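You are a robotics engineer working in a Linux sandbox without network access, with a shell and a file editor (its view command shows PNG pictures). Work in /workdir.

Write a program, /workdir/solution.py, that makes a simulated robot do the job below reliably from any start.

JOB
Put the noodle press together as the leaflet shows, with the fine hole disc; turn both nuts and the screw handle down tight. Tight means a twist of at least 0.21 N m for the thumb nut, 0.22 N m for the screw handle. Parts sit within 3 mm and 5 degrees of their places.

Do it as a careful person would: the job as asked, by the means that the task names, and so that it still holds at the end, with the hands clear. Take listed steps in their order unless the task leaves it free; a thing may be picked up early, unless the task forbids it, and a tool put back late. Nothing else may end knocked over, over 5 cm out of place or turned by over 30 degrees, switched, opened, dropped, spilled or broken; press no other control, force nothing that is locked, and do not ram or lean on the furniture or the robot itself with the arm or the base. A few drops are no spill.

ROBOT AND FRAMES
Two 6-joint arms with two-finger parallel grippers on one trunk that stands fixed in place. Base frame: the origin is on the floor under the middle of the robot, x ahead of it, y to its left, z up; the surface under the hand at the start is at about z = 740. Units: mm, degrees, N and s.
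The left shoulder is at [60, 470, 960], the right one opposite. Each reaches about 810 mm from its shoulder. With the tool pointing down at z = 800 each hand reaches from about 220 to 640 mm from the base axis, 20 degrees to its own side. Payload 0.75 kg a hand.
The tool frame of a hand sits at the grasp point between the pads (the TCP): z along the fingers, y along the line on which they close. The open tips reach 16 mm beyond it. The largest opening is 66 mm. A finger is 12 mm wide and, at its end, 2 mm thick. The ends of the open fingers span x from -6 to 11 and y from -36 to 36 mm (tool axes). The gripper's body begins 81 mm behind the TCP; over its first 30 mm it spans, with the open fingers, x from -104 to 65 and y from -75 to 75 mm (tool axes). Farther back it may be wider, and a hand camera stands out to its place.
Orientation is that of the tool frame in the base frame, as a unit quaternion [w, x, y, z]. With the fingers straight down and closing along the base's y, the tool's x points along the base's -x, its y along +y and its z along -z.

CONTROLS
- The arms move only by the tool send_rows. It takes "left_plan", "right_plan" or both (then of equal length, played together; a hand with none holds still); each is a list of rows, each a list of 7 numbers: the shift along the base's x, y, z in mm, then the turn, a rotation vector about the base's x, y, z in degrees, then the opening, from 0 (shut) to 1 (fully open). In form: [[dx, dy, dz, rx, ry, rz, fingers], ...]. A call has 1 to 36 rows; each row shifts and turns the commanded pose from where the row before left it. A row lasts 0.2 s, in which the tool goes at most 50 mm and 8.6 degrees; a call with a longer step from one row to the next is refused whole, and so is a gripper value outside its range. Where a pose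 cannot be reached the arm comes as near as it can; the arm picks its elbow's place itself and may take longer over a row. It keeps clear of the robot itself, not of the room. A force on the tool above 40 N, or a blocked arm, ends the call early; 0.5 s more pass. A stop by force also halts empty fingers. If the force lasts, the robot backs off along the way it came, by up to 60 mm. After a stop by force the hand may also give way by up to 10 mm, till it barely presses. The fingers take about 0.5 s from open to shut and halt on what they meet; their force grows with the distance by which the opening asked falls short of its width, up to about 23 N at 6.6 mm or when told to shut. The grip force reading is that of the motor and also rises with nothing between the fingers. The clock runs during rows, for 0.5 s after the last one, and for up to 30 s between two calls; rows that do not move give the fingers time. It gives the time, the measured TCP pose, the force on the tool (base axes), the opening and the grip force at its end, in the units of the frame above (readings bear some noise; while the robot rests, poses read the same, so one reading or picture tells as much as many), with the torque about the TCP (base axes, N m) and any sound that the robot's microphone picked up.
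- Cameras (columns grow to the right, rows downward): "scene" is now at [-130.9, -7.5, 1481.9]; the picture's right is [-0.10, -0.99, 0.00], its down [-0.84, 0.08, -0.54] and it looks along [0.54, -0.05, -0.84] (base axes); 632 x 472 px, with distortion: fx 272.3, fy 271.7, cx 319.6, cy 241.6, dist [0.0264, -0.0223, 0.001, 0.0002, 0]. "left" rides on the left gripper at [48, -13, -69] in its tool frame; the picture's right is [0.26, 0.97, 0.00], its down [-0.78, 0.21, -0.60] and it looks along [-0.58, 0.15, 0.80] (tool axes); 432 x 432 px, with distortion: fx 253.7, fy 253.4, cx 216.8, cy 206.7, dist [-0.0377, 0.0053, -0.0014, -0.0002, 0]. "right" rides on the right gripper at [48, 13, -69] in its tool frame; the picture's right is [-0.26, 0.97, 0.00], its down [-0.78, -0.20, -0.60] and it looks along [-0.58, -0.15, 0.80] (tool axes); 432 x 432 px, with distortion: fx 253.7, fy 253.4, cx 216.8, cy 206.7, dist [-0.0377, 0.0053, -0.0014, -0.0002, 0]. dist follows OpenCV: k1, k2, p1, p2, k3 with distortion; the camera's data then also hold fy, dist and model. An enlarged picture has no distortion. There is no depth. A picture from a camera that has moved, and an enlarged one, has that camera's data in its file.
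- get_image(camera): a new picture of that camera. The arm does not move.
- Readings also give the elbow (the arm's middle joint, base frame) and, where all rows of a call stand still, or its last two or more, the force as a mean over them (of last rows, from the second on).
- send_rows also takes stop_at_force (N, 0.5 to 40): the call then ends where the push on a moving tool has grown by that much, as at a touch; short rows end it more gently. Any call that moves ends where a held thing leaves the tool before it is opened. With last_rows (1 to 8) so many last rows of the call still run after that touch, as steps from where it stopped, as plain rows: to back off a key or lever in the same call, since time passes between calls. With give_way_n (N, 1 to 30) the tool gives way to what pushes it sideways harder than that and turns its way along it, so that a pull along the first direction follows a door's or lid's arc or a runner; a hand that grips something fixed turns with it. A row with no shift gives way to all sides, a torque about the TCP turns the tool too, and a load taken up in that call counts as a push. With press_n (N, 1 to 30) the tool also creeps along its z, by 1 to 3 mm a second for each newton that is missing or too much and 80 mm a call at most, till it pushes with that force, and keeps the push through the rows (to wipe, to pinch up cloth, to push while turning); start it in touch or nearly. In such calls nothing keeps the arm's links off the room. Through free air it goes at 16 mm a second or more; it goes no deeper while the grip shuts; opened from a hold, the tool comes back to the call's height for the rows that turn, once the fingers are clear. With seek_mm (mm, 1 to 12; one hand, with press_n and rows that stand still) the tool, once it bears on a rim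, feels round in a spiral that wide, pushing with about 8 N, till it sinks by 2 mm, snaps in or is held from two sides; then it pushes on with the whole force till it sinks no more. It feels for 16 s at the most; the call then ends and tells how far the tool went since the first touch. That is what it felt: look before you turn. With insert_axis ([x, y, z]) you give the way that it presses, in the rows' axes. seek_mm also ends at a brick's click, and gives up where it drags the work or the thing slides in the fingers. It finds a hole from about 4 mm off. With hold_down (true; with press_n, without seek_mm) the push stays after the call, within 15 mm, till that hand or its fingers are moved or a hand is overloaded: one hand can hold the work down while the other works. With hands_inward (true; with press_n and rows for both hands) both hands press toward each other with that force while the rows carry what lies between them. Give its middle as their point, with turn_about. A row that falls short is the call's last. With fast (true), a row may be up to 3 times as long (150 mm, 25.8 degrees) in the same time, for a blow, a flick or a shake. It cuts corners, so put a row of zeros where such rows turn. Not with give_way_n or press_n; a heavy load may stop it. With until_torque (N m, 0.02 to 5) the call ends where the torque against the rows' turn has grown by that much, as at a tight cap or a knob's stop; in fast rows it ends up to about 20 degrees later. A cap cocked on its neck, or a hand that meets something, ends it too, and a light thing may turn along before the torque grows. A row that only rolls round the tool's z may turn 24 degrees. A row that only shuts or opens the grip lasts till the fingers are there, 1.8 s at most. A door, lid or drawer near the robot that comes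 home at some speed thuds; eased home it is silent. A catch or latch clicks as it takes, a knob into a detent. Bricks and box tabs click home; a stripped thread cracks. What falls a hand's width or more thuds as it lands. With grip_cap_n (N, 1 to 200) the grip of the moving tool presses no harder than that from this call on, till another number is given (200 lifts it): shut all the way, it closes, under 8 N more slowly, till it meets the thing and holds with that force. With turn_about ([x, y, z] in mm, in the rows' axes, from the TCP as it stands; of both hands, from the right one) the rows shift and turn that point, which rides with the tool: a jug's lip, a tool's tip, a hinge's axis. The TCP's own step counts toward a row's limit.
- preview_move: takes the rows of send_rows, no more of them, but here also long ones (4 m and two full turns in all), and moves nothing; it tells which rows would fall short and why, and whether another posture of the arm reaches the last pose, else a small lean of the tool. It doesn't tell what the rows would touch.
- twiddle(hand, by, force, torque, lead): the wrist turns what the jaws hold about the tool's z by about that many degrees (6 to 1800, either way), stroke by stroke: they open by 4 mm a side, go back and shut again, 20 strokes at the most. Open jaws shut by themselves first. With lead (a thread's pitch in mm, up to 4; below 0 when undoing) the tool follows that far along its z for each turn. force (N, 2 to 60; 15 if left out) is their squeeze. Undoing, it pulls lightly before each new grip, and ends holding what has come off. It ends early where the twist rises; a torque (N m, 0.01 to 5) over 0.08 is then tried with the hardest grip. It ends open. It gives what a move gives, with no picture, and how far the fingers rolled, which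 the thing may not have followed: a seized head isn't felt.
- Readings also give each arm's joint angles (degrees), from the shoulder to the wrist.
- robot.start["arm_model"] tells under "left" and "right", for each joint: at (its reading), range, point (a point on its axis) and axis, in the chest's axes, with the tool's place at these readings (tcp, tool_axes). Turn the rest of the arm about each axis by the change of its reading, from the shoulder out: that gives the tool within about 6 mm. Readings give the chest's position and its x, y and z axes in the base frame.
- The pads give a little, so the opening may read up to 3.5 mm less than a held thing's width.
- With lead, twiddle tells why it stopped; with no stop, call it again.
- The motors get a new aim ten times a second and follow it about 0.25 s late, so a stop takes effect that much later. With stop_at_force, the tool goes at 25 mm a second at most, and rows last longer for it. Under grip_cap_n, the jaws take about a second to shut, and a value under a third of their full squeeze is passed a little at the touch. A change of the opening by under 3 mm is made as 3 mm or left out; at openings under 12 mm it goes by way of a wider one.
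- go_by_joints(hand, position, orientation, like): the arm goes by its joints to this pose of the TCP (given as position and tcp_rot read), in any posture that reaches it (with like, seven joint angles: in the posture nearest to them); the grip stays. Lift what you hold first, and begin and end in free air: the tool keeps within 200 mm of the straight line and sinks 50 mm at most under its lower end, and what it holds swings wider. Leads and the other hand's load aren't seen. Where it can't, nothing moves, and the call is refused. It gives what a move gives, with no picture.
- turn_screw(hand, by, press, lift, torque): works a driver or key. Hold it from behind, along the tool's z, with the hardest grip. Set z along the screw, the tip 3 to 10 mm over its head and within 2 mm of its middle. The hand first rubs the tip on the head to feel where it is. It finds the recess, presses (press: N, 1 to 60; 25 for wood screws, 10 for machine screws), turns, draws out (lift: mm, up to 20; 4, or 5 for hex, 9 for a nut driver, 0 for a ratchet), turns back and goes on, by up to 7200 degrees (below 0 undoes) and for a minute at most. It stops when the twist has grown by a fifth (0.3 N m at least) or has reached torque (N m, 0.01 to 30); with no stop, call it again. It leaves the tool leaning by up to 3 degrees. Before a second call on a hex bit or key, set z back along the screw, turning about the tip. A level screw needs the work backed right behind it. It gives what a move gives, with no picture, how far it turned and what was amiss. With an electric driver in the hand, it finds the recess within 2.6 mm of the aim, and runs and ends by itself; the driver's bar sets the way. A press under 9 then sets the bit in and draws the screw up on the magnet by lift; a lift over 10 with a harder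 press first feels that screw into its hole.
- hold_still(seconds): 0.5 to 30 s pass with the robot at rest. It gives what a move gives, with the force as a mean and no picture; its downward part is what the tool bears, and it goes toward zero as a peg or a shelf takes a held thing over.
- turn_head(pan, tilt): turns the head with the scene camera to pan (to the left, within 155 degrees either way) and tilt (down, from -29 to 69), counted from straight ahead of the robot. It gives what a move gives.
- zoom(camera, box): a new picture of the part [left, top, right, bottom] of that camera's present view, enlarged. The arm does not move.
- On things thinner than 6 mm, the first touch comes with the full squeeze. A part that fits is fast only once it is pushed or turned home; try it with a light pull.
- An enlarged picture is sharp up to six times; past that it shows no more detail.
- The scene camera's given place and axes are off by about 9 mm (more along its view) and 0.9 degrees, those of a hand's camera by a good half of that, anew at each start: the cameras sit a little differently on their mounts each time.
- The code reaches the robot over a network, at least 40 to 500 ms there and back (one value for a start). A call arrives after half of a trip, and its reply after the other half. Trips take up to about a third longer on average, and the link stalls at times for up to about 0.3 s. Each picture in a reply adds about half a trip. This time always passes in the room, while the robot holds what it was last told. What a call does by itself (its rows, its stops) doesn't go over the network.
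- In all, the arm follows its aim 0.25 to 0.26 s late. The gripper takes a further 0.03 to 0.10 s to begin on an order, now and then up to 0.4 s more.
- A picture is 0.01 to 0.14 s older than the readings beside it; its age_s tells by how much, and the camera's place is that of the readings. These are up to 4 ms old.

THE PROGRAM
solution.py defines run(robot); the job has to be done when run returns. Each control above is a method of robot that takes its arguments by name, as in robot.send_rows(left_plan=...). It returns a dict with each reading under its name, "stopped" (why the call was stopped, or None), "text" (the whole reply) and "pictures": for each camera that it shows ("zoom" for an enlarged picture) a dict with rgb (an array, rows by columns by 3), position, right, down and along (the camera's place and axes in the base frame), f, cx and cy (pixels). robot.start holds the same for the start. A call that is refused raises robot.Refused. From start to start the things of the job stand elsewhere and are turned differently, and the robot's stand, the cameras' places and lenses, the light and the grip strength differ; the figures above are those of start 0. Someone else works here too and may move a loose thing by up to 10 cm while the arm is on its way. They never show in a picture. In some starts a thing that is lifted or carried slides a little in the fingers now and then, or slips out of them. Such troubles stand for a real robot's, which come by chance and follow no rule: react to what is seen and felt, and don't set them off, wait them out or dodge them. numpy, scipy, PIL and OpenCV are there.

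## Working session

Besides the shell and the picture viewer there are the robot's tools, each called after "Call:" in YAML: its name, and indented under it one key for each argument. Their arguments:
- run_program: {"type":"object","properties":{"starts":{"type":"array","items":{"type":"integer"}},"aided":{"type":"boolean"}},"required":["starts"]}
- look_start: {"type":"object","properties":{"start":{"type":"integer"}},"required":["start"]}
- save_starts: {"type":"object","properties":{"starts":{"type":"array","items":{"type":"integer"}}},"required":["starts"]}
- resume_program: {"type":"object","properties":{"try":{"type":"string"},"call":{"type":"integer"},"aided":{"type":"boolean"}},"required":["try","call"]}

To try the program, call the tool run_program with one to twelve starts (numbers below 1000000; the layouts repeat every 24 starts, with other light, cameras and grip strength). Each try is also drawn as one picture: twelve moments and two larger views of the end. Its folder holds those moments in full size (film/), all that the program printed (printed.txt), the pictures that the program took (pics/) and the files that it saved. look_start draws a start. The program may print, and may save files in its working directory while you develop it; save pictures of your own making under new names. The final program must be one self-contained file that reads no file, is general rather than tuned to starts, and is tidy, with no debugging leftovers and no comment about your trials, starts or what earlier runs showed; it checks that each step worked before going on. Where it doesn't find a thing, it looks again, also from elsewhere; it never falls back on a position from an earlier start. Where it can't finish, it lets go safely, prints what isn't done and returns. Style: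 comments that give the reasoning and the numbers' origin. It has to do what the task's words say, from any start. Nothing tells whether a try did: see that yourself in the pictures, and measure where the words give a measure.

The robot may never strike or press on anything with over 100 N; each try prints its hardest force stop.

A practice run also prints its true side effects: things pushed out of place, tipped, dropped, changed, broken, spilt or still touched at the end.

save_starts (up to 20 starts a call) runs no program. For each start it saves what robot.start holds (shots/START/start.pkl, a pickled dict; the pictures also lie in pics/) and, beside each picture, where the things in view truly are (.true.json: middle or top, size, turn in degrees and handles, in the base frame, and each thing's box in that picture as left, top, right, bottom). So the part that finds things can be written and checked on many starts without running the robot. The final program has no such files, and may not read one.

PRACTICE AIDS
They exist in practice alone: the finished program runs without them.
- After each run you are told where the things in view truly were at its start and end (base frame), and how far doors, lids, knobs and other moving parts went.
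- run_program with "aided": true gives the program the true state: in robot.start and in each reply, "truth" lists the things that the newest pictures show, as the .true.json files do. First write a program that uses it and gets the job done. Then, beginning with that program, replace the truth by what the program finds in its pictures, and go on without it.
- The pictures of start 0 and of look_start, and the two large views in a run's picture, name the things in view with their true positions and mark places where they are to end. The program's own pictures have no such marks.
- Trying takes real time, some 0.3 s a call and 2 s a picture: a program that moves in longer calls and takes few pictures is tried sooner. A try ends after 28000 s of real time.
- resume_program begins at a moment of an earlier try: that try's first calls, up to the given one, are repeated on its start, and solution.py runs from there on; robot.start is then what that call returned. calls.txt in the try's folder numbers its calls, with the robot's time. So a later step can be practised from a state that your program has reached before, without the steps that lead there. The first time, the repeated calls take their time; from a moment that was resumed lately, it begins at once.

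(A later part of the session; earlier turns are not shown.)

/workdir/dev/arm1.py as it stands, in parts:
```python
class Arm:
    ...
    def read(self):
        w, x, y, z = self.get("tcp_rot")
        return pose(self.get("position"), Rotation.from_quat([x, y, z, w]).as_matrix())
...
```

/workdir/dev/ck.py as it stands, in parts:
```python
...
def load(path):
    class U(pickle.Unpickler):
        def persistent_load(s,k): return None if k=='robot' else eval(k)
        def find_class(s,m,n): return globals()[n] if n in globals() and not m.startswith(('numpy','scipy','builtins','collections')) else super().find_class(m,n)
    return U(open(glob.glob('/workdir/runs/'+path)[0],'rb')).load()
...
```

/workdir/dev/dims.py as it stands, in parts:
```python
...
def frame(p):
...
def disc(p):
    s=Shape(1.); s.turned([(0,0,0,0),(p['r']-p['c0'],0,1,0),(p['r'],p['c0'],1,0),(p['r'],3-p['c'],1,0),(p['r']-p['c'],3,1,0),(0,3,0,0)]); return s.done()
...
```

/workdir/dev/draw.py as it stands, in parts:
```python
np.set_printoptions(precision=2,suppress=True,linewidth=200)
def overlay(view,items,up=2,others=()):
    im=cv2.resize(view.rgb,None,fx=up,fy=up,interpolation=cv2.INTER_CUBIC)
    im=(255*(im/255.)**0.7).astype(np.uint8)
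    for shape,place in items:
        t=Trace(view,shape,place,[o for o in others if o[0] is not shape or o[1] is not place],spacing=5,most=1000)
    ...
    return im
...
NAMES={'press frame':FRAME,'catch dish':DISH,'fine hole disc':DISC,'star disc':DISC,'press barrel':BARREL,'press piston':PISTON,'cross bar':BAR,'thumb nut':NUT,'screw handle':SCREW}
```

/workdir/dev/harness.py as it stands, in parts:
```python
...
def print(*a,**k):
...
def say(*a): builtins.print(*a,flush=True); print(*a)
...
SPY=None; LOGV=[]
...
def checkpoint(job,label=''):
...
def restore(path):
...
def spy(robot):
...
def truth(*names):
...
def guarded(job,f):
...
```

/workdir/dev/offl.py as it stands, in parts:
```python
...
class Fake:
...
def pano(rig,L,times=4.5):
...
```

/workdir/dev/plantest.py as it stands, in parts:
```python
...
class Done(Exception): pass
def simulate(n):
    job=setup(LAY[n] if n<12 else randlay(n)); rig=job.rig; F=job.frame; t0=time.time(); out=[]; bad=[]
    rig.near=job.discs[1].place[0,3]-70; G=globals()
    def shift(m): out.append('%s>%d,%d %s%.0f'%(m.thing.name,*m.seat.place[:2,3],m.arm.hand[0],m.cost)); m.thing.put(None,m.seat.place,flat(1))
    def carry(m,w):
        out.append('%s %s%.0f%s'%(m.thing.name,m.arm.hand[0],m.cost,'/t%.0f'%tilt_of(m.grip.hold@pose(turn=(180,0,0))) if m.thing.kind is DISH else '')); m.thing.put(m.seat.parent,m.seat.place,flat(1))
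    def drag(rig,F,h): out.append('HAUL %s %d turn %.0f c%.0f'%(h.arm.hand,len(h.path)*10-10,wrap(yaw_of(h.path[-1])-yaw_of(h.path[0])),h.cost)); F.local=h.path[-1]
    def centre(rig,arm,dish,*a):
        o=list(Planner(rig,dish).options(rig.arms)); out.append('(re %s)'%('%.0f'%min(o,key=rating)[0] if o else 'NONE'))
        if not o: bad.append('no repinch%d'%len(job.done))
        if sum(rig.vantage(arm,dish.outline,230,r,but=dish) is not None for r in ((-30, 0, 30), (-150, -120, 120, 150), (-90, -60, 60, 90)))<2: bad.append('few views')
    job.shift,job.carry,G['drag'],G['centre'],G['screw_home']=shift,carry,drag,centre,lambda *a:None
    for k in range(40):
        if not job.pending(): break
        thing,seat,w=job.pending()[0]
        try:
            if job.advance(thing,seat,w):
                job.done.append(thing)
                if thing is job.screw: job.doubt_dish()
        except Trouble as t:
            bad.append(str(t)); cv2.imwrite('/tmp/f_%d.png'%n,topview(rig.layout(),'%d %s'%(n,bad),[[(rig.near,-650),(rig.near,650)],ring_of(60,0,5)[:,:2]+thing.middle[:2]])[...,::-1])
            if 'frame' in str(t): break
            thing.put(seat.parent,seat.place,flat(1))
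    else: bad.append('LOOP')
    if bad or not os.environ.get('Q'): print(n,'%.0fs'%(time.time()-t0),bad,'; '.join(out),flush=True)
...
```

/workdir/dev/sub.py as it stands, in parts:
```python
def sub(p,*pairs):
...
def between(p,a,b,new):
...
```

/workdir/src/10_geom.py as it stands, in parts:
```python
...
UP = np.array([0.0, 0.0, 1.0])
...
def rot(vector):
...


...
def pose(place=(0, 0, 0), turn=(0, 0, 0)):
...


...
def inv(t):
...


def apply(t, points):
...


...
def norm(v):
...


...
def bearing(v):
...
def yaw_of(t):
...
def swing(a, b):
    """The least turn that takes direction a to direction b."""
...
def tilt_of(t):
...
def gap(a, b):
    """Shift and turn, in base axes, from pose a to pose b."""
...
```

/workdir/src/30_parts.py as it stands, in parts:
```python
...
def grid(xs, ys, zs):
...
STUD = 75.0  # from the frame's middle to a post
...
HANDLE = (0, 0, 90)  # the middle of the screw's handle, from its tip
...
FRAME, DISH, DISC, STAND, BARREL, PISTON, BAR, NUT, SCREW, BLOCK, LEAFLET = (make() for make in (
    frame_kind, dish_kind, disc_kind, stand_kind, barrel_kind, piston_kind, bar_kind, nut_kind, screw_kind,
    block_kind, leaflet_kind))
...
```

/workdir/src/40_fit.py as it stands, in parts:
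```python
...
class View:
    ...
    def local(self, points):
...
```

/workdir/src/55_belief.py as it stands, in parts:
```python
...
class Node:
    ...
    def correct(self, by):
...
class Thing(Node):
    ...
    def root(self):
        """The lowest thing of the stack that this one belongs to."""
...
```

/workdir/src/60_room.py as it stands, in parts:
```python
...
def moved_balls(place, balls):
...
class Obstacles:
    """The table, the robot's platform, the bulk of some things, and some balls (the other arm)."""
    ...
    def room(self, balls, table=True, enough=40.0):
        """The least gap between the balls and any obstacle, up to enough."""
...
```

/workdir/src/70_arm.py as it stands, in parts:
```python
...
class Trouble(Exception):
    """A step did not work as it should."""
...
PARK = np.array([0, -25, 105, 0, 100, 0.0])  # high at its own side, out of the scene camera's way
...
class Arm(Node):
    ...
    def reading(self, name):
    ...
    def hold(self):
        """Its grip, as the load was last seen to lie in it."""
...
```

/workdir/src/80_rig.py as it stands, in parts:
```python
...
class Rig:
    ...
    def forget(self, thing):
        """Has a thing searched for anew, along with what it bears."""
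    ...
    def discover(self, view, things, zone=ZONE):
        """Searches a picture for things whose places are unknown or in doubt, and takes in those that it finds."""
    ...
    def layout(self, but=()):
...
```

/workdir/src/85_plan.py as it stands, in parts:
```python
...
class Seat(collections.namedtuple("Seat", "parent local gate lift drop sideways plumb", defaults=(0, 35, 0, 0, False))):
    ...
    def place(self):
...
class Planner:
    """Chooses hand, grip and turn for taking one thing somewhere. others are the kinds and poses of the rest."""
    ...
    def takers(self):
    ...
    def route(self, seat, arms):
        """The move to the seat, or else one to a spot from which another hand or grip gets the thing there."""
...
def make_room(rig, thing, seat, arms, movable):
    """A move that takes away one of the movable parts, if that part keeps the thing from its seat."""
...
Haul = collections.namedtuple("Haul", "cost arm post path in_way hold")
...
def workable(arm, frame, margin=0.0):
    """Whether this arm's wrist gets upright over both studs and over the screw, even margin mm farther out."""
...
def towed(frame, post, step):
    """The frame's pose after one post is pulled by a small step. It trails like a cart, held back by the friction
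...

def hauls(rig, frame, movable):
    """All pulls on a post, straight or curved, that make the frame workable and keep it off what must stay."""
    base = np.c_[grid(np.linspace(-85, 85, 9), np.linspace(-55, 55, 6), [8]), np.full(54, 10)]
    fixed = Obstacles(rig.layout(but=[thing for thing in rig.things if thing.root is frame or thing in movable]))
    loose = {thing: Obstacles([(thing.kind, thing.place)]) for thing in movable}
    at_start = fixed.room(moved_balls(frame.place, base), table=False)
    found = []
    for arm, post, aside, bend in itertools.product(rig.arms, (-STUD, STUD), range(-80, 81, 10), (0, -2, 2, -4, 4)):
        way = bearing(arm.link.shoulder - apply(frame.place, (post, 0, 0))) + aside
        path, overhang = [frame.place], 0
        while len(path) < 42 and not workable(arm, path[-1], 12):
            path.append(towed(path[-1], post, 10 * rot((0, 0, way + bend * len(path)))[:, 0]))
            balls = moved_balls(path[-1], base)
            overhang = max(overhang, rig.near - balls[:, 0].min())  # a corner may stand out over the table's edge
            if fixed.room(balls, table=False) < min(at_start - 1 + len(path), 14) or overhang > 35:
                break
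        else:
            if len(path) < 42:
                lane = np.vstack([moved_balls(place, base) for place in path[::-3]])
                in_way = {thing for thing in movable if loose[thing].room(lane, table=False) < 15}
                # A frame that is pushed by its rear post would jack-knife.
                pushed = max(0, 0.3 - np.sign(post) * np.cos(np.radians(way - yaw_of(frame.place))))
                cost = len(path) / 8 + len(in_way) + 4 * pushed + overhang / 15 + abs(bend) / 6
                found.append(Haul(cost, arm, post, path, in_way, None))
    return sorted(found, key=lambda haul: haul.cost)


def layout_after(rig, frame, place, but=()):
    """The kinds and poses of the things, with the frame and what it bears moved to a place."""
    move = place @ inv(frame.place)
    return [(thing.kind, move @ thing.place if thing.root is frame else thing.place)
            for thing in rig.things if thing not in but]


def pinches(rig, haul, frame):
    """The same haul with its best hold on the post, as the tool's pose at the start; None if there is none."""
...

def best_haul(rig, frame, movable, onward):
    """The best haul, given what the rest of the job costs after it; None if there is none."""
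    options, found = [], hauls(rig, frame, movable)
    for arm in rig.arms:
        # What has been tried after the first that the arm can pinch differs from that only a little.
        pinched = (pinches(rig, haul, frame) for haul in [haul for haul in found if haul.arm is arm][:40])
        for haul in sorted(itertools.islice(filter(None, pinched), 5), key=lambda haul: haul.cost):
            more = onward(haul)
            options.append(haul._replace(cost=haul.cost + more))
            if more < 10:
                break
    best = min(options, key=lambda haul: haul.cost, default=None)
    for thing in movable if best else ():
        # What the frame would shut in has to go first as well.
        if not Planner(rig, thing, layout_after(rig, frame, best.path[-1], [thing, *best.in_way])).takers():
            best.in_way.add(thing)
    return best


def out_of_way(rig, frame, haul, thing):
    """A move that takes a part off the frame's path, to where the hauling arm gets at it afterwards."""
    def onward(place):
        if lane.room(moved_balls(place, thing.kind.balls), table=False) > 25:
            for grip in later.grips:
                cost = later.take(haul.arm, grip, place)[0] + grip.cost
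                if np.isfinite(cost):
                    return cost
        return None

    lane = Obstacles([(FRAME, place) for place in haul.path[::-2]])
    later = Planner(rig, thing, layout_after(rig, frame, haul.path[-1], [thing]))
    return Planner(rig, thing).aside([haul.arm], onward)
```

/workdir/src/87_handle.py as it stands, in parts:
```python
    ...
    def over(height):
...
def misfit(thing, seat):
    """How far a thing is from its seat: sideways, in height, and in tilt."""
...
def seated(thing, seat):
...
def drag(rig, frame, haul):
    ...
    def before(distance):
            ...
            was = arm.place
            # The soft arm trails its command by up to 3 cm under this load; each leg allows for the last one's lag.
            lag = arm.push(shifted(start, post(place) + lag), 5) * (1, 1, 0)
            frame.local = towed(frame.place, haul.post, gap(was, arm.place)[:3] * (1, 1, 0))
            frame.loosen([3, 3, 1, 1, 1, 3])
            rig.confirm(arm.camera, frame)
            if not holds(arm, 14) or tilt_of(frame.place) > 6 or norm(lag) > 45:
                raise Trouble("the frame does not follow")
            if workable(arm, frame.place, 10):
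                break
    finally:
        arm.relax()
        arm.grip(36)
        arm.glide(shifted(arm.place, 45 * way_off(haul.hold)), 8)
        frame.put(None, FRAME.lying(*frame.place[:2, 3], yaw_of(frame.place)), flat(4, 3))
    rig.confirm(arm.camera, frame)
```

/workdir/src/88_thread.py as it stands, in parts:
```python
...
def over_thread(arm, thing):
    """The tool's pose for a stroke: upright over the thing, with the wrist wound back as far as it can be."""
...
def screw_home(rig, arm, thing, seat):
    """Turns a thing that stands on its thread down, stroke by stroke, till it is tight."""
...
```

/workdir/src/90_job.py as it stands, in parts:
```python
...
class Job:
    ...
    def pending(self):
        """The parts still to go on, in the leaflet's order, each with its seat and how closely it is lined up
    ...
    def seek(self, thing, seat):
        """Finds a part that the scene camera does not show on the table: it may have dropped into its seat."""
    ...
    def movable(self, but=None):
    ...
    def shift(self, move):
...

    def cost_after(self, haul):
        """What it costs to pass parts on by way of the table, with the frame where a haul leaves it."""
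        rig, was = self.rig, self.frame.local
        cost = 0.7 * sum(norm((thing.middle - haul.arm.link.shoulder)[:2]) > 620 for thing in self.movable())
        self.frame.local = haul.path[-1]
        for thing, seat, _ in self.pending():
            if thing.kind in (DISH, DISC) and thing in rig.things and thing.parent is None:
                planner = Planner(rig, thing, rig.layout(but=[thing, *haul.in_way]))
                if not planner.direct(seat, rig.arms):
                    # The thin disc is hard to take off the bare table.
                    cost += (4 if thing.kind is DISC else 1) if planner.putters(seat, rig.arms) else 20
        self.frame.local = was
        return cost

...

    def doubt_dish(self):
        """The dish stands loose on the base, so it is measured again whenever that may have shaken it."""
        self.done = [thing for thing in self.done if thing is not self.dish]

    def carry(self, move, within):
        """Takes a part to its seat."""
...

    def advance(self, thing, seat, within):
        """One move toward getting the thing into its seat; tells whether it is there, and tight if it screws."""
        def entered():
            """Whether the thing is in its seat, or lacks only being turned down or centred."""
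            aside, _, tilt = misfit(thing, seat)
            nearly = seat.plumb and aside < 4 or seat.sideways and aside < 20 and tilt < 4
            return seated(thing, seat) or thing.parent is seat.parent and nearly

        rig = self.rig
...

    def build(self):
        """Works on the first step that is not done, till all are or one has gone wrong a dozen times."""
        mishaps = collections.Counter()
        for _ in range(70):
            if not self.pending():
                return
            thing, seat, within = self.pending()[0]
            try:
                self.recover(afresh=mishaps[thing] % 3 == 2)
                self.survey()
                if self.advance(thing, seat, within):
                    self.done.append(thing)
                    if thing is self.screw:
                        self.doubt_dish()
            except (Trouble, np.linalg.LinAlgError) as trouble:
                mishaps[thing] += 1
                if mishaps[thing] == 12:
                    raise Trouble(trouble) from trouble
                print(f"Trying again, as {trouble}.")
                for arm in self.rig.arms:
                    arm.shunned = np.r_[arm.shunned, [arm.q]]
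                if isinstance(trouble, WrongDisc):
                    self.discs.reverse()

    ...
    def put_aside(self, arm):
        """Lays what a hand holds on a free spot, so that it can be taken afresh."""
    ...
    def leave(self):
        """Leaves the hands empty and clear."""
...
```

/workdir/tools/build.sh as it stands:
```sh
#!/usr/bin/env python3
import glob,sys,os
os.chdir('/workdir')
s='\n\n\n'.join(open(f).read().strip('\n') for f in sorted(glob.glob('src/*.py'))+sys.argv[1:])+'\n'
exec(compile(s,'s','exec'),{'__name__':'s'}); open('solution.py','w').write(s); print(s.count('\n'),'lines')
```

View /tmp/a.png

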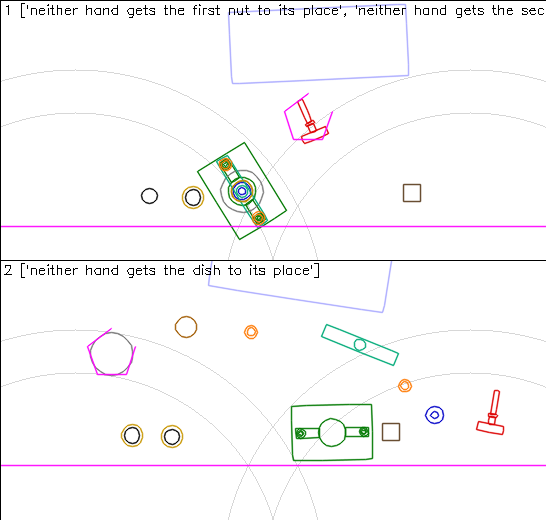

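```bash
cd /workdir; cat > /tmp/e6.py <<'EOF'
exec(open('dev/sub.py').read())
P='src/85_plan.py'
between(P,'def hauls(rig','def layout_after','''def hauls(rig, arm, frame, movable):
    """All pulls on a post, straight or curved, that make the frame workable for this arm and keep it off what
    must stay; each as short as can be, and also drawn out by 4, 8 and 12 cm."""
    base = np.c_[grid(np.linspace(-85, 85, 9), np.linspace(-55, 55, 6), [8]), np.full(54, 10)]
    fixed = Obstacles(rig.layout(but=[thing for thing in rig.things if thing.root is frame or thing in movable]))
    loose = {thing: Obstacles([(thing.kind, thing.place)]) for thing in movable}
    at_start = fixed.room(moved_balls(frame.place, base), table=False)
    for post, aside, bend in itertools.product((-STUD, STUD), range(-80, 81, 10), (0, -2, 2, -4, 4)):
        way = bearing(arm.link.shoulder - apply(frame.place, (post, 0, 0))) + aside
        # A frame that is pushed by its rear post would jack-knife.
        pushed = max(0, 0.3 - np.sign(post) * np.cos(np.radians(way - yaw_of(frame.place))))
        path, overhang, beyond = [frame.place], 0, 0
        while len(path) < 42 and beyond <= 12:
            path = path + [towed(path[-1], post, 10 * rot((0, 0, way + bend * len(path)))[:, 0])]
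            balls = moved_balls(path[-1], base)
            overhang = max(overhang, rig.near - balls[:, 0].min())  # a corner may stand out over the table's edge
            if fixed.room(balls, table=False) < min(at_start - 1 + len(path), 14) or overhang > 35:
                break
            if workable(arm, path[-1], 12):
                if beyond % 4 == 0:
                    lane = np.vstack([moved_balls(place, base) for place in path[::-3]])
                    in_way = [thing for thing in movable if loose[thing].room(lane, table=False) < 15]
                    cost = len(path) / 8 + len(in_way) + 4 * pushed + overhang / 15 + abs(bend) / 6
                    yield Haul(cost, arm, post, path, in_way, None)
                beyond += 1


''')
between(P,'def best_haul(','def out_of_way','''def choice_of_hauls(rig, arm, frame, movable):
    """The hauls that this arm can pinch, the easiest first, and of those that end alike only one."""
    ends = []
    for haul in sorted(hauls(rig, arm, frame, movable), key=rating)[:250]:
        if all(norm(gap(haul.path[-1], end) * (1, 1, 0, 0, 0, 2.5)) > 35 for end in ends):
            haul = pinches(rig, haul, frame)
            if haul:
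                ends.append(haul.path[-1])
                # What the frame would shut in has to go first as well.
                shut_in = [thing for thing in movable if thing not in haul.in_way and not Planner(
                    rig, thing, layout_after(rig, frame, haul.path[-1], [thing, *haul.in_way])).takers()]
                yield haul._replace(in_way=haul.in_way + shut_in)


''')
sub('src/87_handle.py','''            if workable(arm, frame.place, 10):
''','''            if workable(arm, frame.place, 10) and norm(post(frame.place) - post(haul.path[-1])) < 8:
''')
J='src/90_job.py'
between(J,'    def cost_after(','    def doubt_dish(','''    def able(self):
        return [arm for arm in self.rig.arms if workable(arm, self.frame.place)]

    def next_move(self, thing, seat):
        """The move that brings the thing to its seat or nearer to that; None if there is none."""
        arms = self.able() if seat.plumb else self.rig.arms
        return Planner(self.rig, thing).route(seat, arms) or make_room(self.rig, thing, seat, arms, self.movable(but=thing))

    def rehearse(self, haul=None):
        """Plans the rest of the job, after a haul if one is given, without moving. Gives the number of parts that
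        would be left over and the cost of the moves up to there."""
        def suppose(move):
            move.thing.parent, move.thing.local = move.seat.parent, move.seat.local
            # Each time that a part is laid down is a risk, most of all for the thin disc.
            costs.append(move.cost + (0 if move.seat.parent else 8 if move.thing.kind is DISC else 2))

        rig, steps, costs = self.rig, self.pending(), [haul.cost if haul else 0]
        saved = [(thing, thing.parent, thing.local) for thing in rig.things]
        try:
            for thing in haul.in_way if haul else ():
                move = out_of_way(rig, self.frame, haul, thing)
                if not move:
                    return len(steps), np.inf
                suppose(move)
            self.frame.local = haul.path[-1] if haul else self.frame.local
            for k, (thing, seat, _) in enumerate(steps):
                for _ in range(4 * (thing in rig.things)):
                    move = thing.parent is None and self.next_move(thing, seat)
                    if not move:
                        break
                    suppose(move)
                if thing in rig.things and thing.parent is None or seat.plumb and not self.able():
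                    return len(steps) - k, sum(costs)
            return 0, sum(costs)
        finally:
            for thing, thing.parent, thing.local in saved:
                pass

    def haul(self):
        """Pulls the frame elsewhere, after clearing its way, if the job cannot be finished where it stands and gets
        farther there. Tells whether it did."""
        rig, best = self.rig, ((self.rehearse()[0], -np.inf), None)
        for arm in rig.arms if best[0][0] else ():
            whole = 0
            for haul in itertools.islice(choice_of_hauls(rig, arm, self.frame, self.movable()), 12):
                outcome = self.rehearse(haul)
                best, whole = min(best, (outcome, haul), key=rating), whole + (outcome[0] == 0)
                if whole == 2:
                    break
        haul = best[1]
        if haul:
            for thing in haul.in_way:
                move = out_of_way(rig, self.frame, haul, thing)
                if not move:
                    raise Trouble(f"the {thing.name} is in the frame's way")
                self.shift(move)
            self.doubt_dish()
            drag(rig, self.frame, haul)
        return bool(haul)

''')
sub(J,'''            for thing, thing.parent, thing.local in saved:
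                pass
''','''            for thing, parent, local in saved:
                thing.parent, thing.local = parent, local
''')
between(J,'    def advance(','    def build(','''    def fetch(self, thing, seat, within):
        """Makes one move toward getting the thing into its seat; gives the arm that has put it there, if one has."""
        held = thing.parent in self.rig.arms
        # The frame is best pulled near while it is bare.
        if not held and not (self.done and self.able()) and self.haul():
            return None
        move = self.next_move(thing, seat)
        if move and move.seat.parent:
            self.carry(move, within)
            return move.arm
        if held and not (move and move.thing is thing):
            self.put_aside(thing.parent)
        elif move:
            self.shift(move)
        elif not self.haul():
            raise Trouble(f"neither hand gets the {thing.name} to its place")
        return None

    def advance(self, thing, seat, within):
        """Gets on with one step; tells whether the thing is now in its seat, and tight if it screws."""
        def entered():
            """Whether the thing is in its seat, or lacks only being turned down or centred."""
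            aside, _, tilt = misfit(thing, seat)
            nearly = seat.plumb and aside < 4 or seat.sideways and aside < 20 and tilt < 4
            return seated(thing, seat) or thing.parent is seat.parent and nearly

        rig = self.rig
        for arm in rig.arms:
            if arm.load not in (None, thing):
                self.put_aside(arm)
        if thing not in rig.things:
            self.seek(thing, seat)
        if not entered():
            arm = self.fetch(thing, seat, within)
            if arm is None:
                return False
            if not entered():
                raise Trouble(f"the {thing.name} does not sit right")
        elif seat.plumb and not self.able():
            if not self.haul():
                raise Trouble("the frame cannot be brought within reach")
            return False
        else:
            arm = min(self.able() or rig.arms, key=lambda arm: norm(self.frame.middle - arm.link.shoulder))
        if seat.plumb:
            screw_home(rig, arm, thing, seat)
        elif seat.sideways:
            # Half of what is allowed, or three quarters once other parts are in the way of the hand.
            centre(rig, arm, thing, seat, within, 2.2 if self.done else 1.5)
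        return seated(thing, seat)

''')
sub('dev/plantest.py',"    job.shift,","""    _r=job.rehearse
    def reh(h=None):
        t=time.time(); r=_r(h)
        if os.environ.get('V'): print('   reh',h and (h.arm.hand,len(h.path),round(h.cost,1),h.path[-1][:2,3].round(),round(yaw_of(h.path[-1])),[t.name for t in h.in_way]),r[0],round(r[1],1),'%.0fs'%(time.time()-t),flush=True)
        return r
    job.rehearse=reh
    job.shift,""")
EOF
python /tmp/e6.py; export OMP_NUM_THREADS=1 OPENBLAS_NUM_THREADS=1 V=1; (timeout 570 python dev/plantest.py 1 0 > /tmp/p1.txt 2>&1 &  timeout 570 python dev/plantest.py 2 4 > /tmp/p2.txt 2>&1; wait); cat /tmp/p1.txt /tmp/p2.txt
```

```text
   reh None 3 23.2 3s
   reh ('left', 23, np.float64(9.4), array([487., 213.]), 62, ['barrel']) 0 66.3 10s
   reh ('left', 27, np.float64(9.6), array([502., 250.]), 66, ['barrel']) 0 66.5 10s
   reh ('right', 25, np.float64(11.3), array([ 355., -106.]), 88, ['piston']) 8 14.9 7s
   reh ('right', 28, np.float64(12.2), array([ 345., -145.]), 82, ['piston', 'bar']) 0 80.2 12s
   reh ('right', 29, np.float64(12.9), array([ 365., -138.]), 99, ['piston', 'bar']) 8 24.7 7s
   reh ('right', 28, np.float64(13.0), array([373., -97.]), 107, ['piston']) 8 16.6 8s
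   reh ('right', 32, np.float64(12.7), array([ 343., -185.]), 85, ['piston', 'bar']) 0 80.4 15s
   reh None 0 53.0 9s
1 98s [] barrel>474,420 l2; HAUL left 220 turn 56 c9; dish l9/t44; (re 8); disc l3; barrel l1; piston l3; bar>359,35 r7; bar l1; first nut>324,0 r3; first nut l1; second nut>324,0 r3; second nut l1; screw>462,374 l10; screw l1; (re 8)
   reh None 3 24.6 3s
   reh ('left', 27, np.float64(7.2), array([453., 197.]), 99, []) 0 55.7 10s
   reh ('left', 27, np.float64(7.6), array([467., 193.]), 85, []) 0 56.2 10s
   reh ('right', 17, np.float64(7.3), array([ 448., -192.]), 84, ['second nut']) 0 67.1 21s
   reh ('right', 19, np.float64(7.3), array([322., -77.]), 11, ['first nut']) 0 54.4 21s
   reh None 0 43.4 21s
   reh None 0 40.3 12s
   reh None 0 25.2 4s
0 130s [] first nut>449,-315 r2; HAUL right 180 turn -47 c7; piston>315,-525 r1; dish>484,70 l13; dish r10/t49; (re 7); disc l6; barrel r2; piston r2; bar r1; first nut r1; second nut r1; screw r1; (re 7)
   reh None 3 34.2 2s
   reh ('right', 33, np.float64(15.7), array([ 409., -141.]), 92, ['piston', 'screw']) 8 23.2 8s
   reh None 3 25.8 2s
   reh ('right', 33, np.float64(15.7), array([ 409., -141.]), 92, ['piston', 'screw']) 0 70.2 25s
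2 68s [] dish l8/t44; (re 8); piston>450,-385 r2; screw>508,-533 r2; HAUL right 320 turn -32 c16; (re 7); disc>384,35 l6; disc r4; barrel>383,35 l4; barrel r2; piston r2; bar r2; first nut>374,0 l9; first nut r2; second nut r2; screw r1; (re 7)
   reh None 3 27.0 3s
   reh ('left', 23, np.float64(7.7), array([453., 200.]), 101, ['dish']) 0 64.6 13s
   reh ('left', 23, np.float64(7.7), array([405., 172.]), 117, ['dish']) 0 63.3 13s
   reh ('right', 19, np.float64(6.8), array([ 371., -145.]), 51, ['barrel']) 0 51.0 10s
   reh ('right', 23, np.float64(7.3), array([ 344., -175.]), 49, ['barrel']) 0 51.4 11s
   reh None 0 40.7 9s
   reh None 0 25.8 4s
4 80s [] barrel>458,-420 r2; HAUL right 180 turn -17 c7; dish>413,70 l13; dish r9/t44; (re 7); disc l7; barrel r1; piston r2; bar r1; first nut r2; second nut r2; screw r1; (re 7)
```

```bash
cd /workdir; ls runs/033_start8; grep -n "TRUTH\|TWIST" runs/033_start8/printed.txt | tail -22 | cut -c1-220; python -c "
import json,glob
f=sorted(glob.glob('shots/0/pics/*.true.json'))[0]; d=json.load(open(f)); print(f,str(d)[:900])"; cat dev/draw.py | grep -n NAMES
```

```text
calls.txt
ck_1059.pkl
ck_121.pkl
ck_165.pkl
ck_195.pkl
ck_228.pkl
ck_293.pkl
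ck_341.pkl
ck_404.pkl
ck_480.pkl
ck_56.pkl
ck_569.pkl
ck_629.pkl
ck_738.pkl
ck_91.pkl
ck_935.pkl
ck_998.pkl
film
film.png
ov
pics
printed.txt
solution.py
276:    TRUTH fine hole disc [469.0, 40.0, 816.0] -18.0 0 [815.0, 818.0]
320:    TRUTH press frame [469.0, 40.0, 850.0] -112.0 0 [740.0, 960.0]
321:    TRUTH press barrel [470.0, 39.0, 848.0] 121.0 0 [818.0, 878.0]
368:    TRUTH press frame [469.0, 40.0, 850.0] -112.0 0 [740.0, 960.0]
369:    TRUTH press piston [470.0, 39.0, 855.0] 102.0 0 [818.0, 893.0]
434:    TRUTH press frame [335.0, -110.0, 850.0] -135.0 0 [740.0, 960.0]
435:    TRUTH catch dish [340.0, -105.0, 762.0] 79.0 0 [754.0, 771.0]
473:    TRUTH press frame [335.0, -110.0, 850.0] -135.0 0 [740.0, 960.0]
474:    TRUTH cross bar [335.0, -110.0, 941.0] -135.0 0 [930.0, 952.0]
529:[718 t=941]   TWIST 0.36 idle 0.04 27.8
534:    TRUTH press frame [334.0, -110.0, 850.0] -134.0 0 [740.0, 960.0]
535:    TRUTH thumb nut [282.0, -163.0, 952.0] 1.0 0 [944.0, 960.0]
621:[863 t=1158]   TWIST 0.03 idle 0.06 28.3
627:[885 t=1189]   TWIST 0.20 idle 0.06 28.0
634:[900 t=1207]   TWIST 0.22 idle 0.06 29.2
641:[914 t=1225]   TWIST 0.24 idle 0.06 29.2
645:    TRUTH press frame [334.0, -110.0, 850.0] -134.0 0 [740.0, 960.0]
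646:    TRUTH thumb nut [282.0, -163.0, 952.0] 1.0 0 [944.0, 960.0]
647:    TRUTH thumb nut [387.0, -56.0, 952.0] 4.0 0 [944.0, 960.0]
765:[1200 t=1679]   TWIST 0.32 idle 0.07 17.3
770:    TRUTH press frame [392.0, -159.0, 850.0] 178.0 0 [740.0, 960.0]
771:    TRUTH screw handle [392.0, -159.0, 945.0] -112.0 0 [895.0, 994.0]
shots/0/pics/000_left.true.json {'time_s': 0.0, 'things': [{'name': 'press frame', 'centre': [466.0, -44.0, 850.0], 'size': [190.0, 130.0, 220.0], 'yaw': -123.0, 'tilt': 0, 'foot_top_z': [740.0, 960.0], 'box': [89, 99, 206, 311]}, {'name': 'catch dish', 'centre': [427.0, 390.0, 748.0], 'size': [99.0, 102.0, 17.0], 'yaw': -143.0, 'tilt': 0, 'foot_top_z': [740.0, 757.0], 'box': [364, 184, 414, 215]}, {'name': 'fine hole disc', 'centre': [300.0, 240.0, 753.0], 'size': [51.0, 51.0, 3.0], 'yaw': -90.0, 'tilt': 0, 'foot_top_z': [752.0, 755.0], 'box': [330, 99, 367, 136]}, {'name': 'press barrel', 'centre': [298.0, 62.0, 770.0], 'size': [50.0, 50.0, 60.0], 'yaw': 52.0, 'tilt': 0, 'foot_top_z': [740.0, 800.0], 'box': [211, 58, 254, 111]}, {'name': 'press piston', 'centre': [324.0, -210.0, 777.0], 'size': [42.0, 42.0, 75.0], 'yaw': 111.0, 'tilt': 0, 'foot_top_z': [740.0, 815.0], 'box': [-14, 25, 36, 67]}, {'name': 'cross bar', 
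18:NAMES={'press frame':FRAME,'catch dish':DISH,'fine hole disc':DISC,'star disc':DISC,'press barrel':BARREL,'press piston':PISTON,'cross bar':BAR,'thumb nut':NUT,'screw handle':SCREW}
```

```bash
cd /workdir; cat > dev/log.py <<'EOF'
# ======== DEV LOGGING ========
def _wrap(name,before=None,after=None,owner=None):
    G=globals(); f=getattr(owner,name) if owner else G[name]
    def g(*a,**k):
        if before: before(*a,**k)
        r=f(*a,**k)
        if after: after(r,*a,**k)
        return r
    setattr(owner,name,g) if owner else G.__setitem__(name,g)
def T(): return '[%d t=%.0f]'%(SPY.n,SPY.t)
def tr(thing): truth(thing.kind.name,'frame')
EV=[]
def ev(s): EV.append(s)
_wrap('pick',lambda rig,a,t,g:print(T(),'PICK',t.name,a.hand,'from',t.place[:3,3],'tilt %.0f'%tilt_of(t.place@g.hold@pose(turn=(180,0,0))),'w',g.width,'back',g.backward),
      lambda r,rig,a,t,g:print(T(),'  picked',a.reading('opening'),a.reading('finger_force'),'in hand',gap(inv(g.hold),t.local)))
_wrap('lay_down',lambda rig,a,s:(print(T(),'LAY',a.load.name,s.place[:3,3]),ev('lay '+a.load.name)))
_wrap('set_down',lambda rig,a:(print(T(),'SETDOWN',a.load.name),ev('SETDOWN '+a.load.name)))
_wrap('bring',lambda rig,a,s:print(T(),'BRING',a.load.name))
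_wrap('drag',lambda rig,f,h:(print(T(),'HAUL',h.arm.hand,h.post,len(h.path),gap(h.path[0],h.path[-1]),[t.name for t in h.in_way]),ev('haul %s %d'%(h.arm.hand,10*len(h.path)))),lambda r,rig,f,h:(print(T(),'  hauled',gap(h.path[-1],f.place)),truth('frame','dish')))
_wrap('line_up',None,lambda r,rig,arm,seat,w:print(T(),'  lined',gap(seat.way(inv(arm.load.local))[-2],arm.place)))
_wrap('push',None,lambda r,arm,*a,**k:print('    push short',r,arm.reading('ft_force')),Arm)
_wrap('let_go',lambda arm,parent,*a:print(T(),'  let go',arm.load.name,parent and (inv(parent.place)@arm.load.place)[:3,3],'tilt %.1f'%tilt_of(arm.load.place),'tool',parent and (inv(parent.place)@arm.place)[:3,3]))
def _insp(r,rig,arm,thing,*a,**k):
    print(T(),'  inspected',thing.name,thing.local[:3,3],'tilt %.1f'%tilt_of(thing.local),'world',gap(thing.root.place,thing.place)[:2]); tr(thing)
    ev('%s@%.1f'%(thing.name,norm(thing.local[:2,3])))
_wrap('inspect',None,_insp)
_wrap('insert',None,lambda r,rig,arm,seat,w:print(T(),'  inserted'))
_wrap('take_again',None,lambda r,rig,arm,thing,seat:print(T(),'  stroke',thing.name,np.array(misfit(thing,seat)),'off',gap(arm.place,over_thread(arm,thing)),'open',arm.reading('opening'),arm.reading('finger_force')))
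_tighten=tighten
def tighten(arm,idle):
    ser=[]; f=arm.follow
    def note():
        y=''
        if 'now' in SPY.__dict__ and os.environ.get('YAW','1'):
            SPY.zoom(camera=arm.hand,box=[100,150,330,380]); c=[t for t in SPY.now if t['name'] in('thumb nut','screw handle')]
            if c: y='/%.0f'%min(c,key=lambda t:norm((arm.place[:3,3]-t['centre'])[:2]))['yaw']
        ser.append('%.0f:%.2f%s'%(arm.q[5],arm.twist,y))
    def follow(*a,**k):
        r=f(*a,**k); note(); return r
    note(); arm.follow=follow
    try: r=_tighten(arm,idle)
    finally: del arm.follow
    note()
    print(T(),'  TWIST %.2f idle %.2f'%(r,idle),arm.reading('opening'),arm.reading('finger_force'),' '.join(ser)); ev('%.2f'%r)
    return r
_wrap('fold',None,lambda r,rig,arm,f:print(T(),'  folded %.1f'%norm(swing(-arm.load.local[:3,2],UP)),apply(arm.load.local,HANDLE)))
_wrap('advance',lambda job,thing,*a:checkpoint(job,thing.name),lambda r,job,thing,s,w:(print(T(),'ADVANCED',thing.name,r,np.array(misfit(thing,s))),r and ev('['+thing.name+']')),Job)
_wrap('rehearse',None,lambda r,job,h=None:print('  rehearsed',h and (h.arm.hand,len(h.path)),r[0],'%.1f'%r[1]),Job)
_wrap('wake',None,lambda r,job:print(T(),'WOKE near',job.rig.near,'missing',[t.name for t in job.loose+[job.leaflet] if t not in job.rig.things]),Job)
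_wrap('forget',lambda rig,t:print(T(),'  FORGET',t.name,t.place[:3,3]),None,Rig)
_wrap('back_out',lambda rig,a:(print(T(),'  BACK OUT'),ev('backout')),None,Rig)
_wrap('sweep',lambda job,t,*a:(print(T(),'  SWEEP',t.name),ev('sweep')),None,Job)
_wrap('put_aside',lambda job,a:print(T(),'  PUT ASIDE'),None,Job)
_ti=Trouble.__init__
def _trouble(self,*a):
    _ti(self,*a); print(T(),'TROUBLE',*a); ev('!%d %s'%(SPY.n,*a))
Trouble.__init__=_trouble
_hc=hole_count
def hole_count(*a):
    n=_hc(*a); print('    holes',n); return n
_init=Job.__init__
def _remember(job,robot):
    global JOB
    JOB=job; _init(job,robot)
Job.__init__=_remember
def _end(job):
    say('; '.join(EV)[-1500:])
    say(T(),'END cpu %.0f rss %d'%(time.process_time(),resource.getrusage(resource.RUSAGE_SELF).ru_maxrss/1024),'pending',[s[0].name for s in job.pending()])
_run=run
def run(robot):
    try: _run(spy(robot))
    except Exception:
        print(traceback.format_exc()); checkpoint(JOB,'CRASH'); raise
    finally: _end(JOB)
def resume(robot,path):
    spy(robot); job=restore(path)
    def go():
        try: job.build()
        except Trouble as t: print('Giving up',t)
        job.leave()
    try: guarded(job,go)
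    finally: _end(job)
EOF
tools/build.sh dev/harness.py dev/log.py; python tools/names.py | grep -v "unused local"
cat > /tmp/t1.py <<'EOF'
# offline smoke test of wake's discovery + panorama on logged tiles
exec(open('/workdir/dev/offl.py').read().split("if __name__")[0])
import resource
D=pickle.load(open('/workdir/dev/scn.pkl','rb'))
for st in map(int,sys.argv[1:]):
    fk=Fake(st); job=Job(fk); rig=job.rig; v=pano(rig,fk.L); t0=time.time()
    for a in rig.arms: a.q=a.goal=PARK; a.correct(0)
    rig.discover(v,[job.leaflet],np.array([[560,-350],[900,350]])); rig.discover(v,job.loose)
    out=[]
    for t in job.loose:
        tr=[x for x in D[st][2] if NAMES.get(x['name']) is t.kind]
        out.append('%s %s'%(t.name,'%.0f'%min([norm(t.middle-x['centre']) for x in tr],default=-1) if t in rig.things else 'MISSING')+(' h%d'%hole_count(v,t) if t.kind is DISC else ''))
    t1=time.time()
    for t in (job.barrel,job.piston,job.nuts[0]): rig.forget(t)
    rig.discover(v,[job.barrel,job.piston,job.nuts[0]])
    print(st,'%.0fs %.0fs'%(t1-t0,time.time()-t1),'; '.join(out),[(t in rig.things,round(tilt_of(t.place))) for t in (job.barrel,job.piston,job.nuts[0])],resource.getrusage(resource.RUSAGE_SELF).ru_maxrss//1024,flush=True)
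EOF
export OMP_NUM_THREADS=1 OPENBLAS_NUM_THREADS=1; (python /tmp/t1.py 24 25 26 27 28 29 > /tmp/p1.txt 2>&1 & python /tmp/t1.py 30 31 32 33 34 35 > /tmp/p2.txt 2>&1; wait); cat /tmp/p1.txt /tmp/p2.txt
```

```text
2816 lines
undefined NAMES in observe
undefined JOB in run
24 18s 23s frame 9; bar 13; dish 10; screw 10; barrel 8; block -1; piston 10; disc 9 h6; disc 9 h35; first nut 9; second nut 10 [(True, 0), (True, 0), (True, 0)] 300
25 19s 25s frame 11; bar 10; dish 14; screw 9; barrel 12; block -1; piston 12; disc 11 h6; disc 12 h37; first nut 10; second nut 10 [(True, 0), (True, 0), (True, 0)] 390
26 19s 25s frame 12; bar 17; dish 14; screw 13; barrel 15; block -1; piston 14; disc 12 h7; disc 12 h37; first nut 15; second nut 16 [(True, 0), (True, 0), (True, 0)] 491
27 19s 24s frame 4; bar 7; dish 6; screw 2; barrel 5; block -1; piston 7; disc 4 h37; disc 3 h6; first nut 2; second nut 2 [(True, 0), (True, 0), (True, 0)] 491
28 18s 21s frame 4; bar 8; dish 7; screw 5; barrel 5; block -1; piston 8; disc 7 h6; disc 8 h37; first nut 4; second nut 4 [(True, 0), (True, 0), (True, 0)] 507
29 19s 23s frame 6; bar 8; dish 10; screw 5; barrel 8; block -1; piston 8; disc 10 h37; disc 9 h6; first nut 6; second nut 8 [(True, 0), (True, 0), (True, 0)] 507
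30 19s 25s frame 20; bar 21; dish 20; screw 20; barrel 18; block -1; piston 20; disc 18 h7; disc 18 h37; first nut 20; second nut 19 [(True, 0), (True, 0), (True, 0)] 328
31 18s 22s frame 3; bar 8; dish 3; screw 4; barrel 2; block -1; piston 7; disc 3 h37; disc 2 h6; first nut 4; second nut 4 [(True, 0), (True, 0), (True, 0)] 438
32 18s 25s frame 4; bar 10; dish 4; screw 6; barrel 2; block -1; piston 8; disc 3 h37; disc 3 h6; first nut 6; second nut 8 [(True, 0), (True, 0), (True, 0)] 485
33 18s 22s frame 3; bar 7; dish 5; screw 5; barrel 4; block -1; piston 7; disc 6 h36; disc 5 h6; first nut 3; second nut 4 [(True, 0), (True, 0), (True, 0)] 485
34 19s 22s frame 5; bar 8; dish 1; screw 5; barrel 2; block -1; piston 8; disc 3 h6; disc 2 h37; first nut 6; second nut 5 [(True, 0), (True, 0), (True, 0)] 536
35 18s 22s frame 11; bar 15; dish 12; screw 12; barrel 12; block -1; piston 15; disc 11 h37; disc 11 h6; first nut 13; second nut 12 [(True, 0), (True, 0), (True, 0)] 570
```

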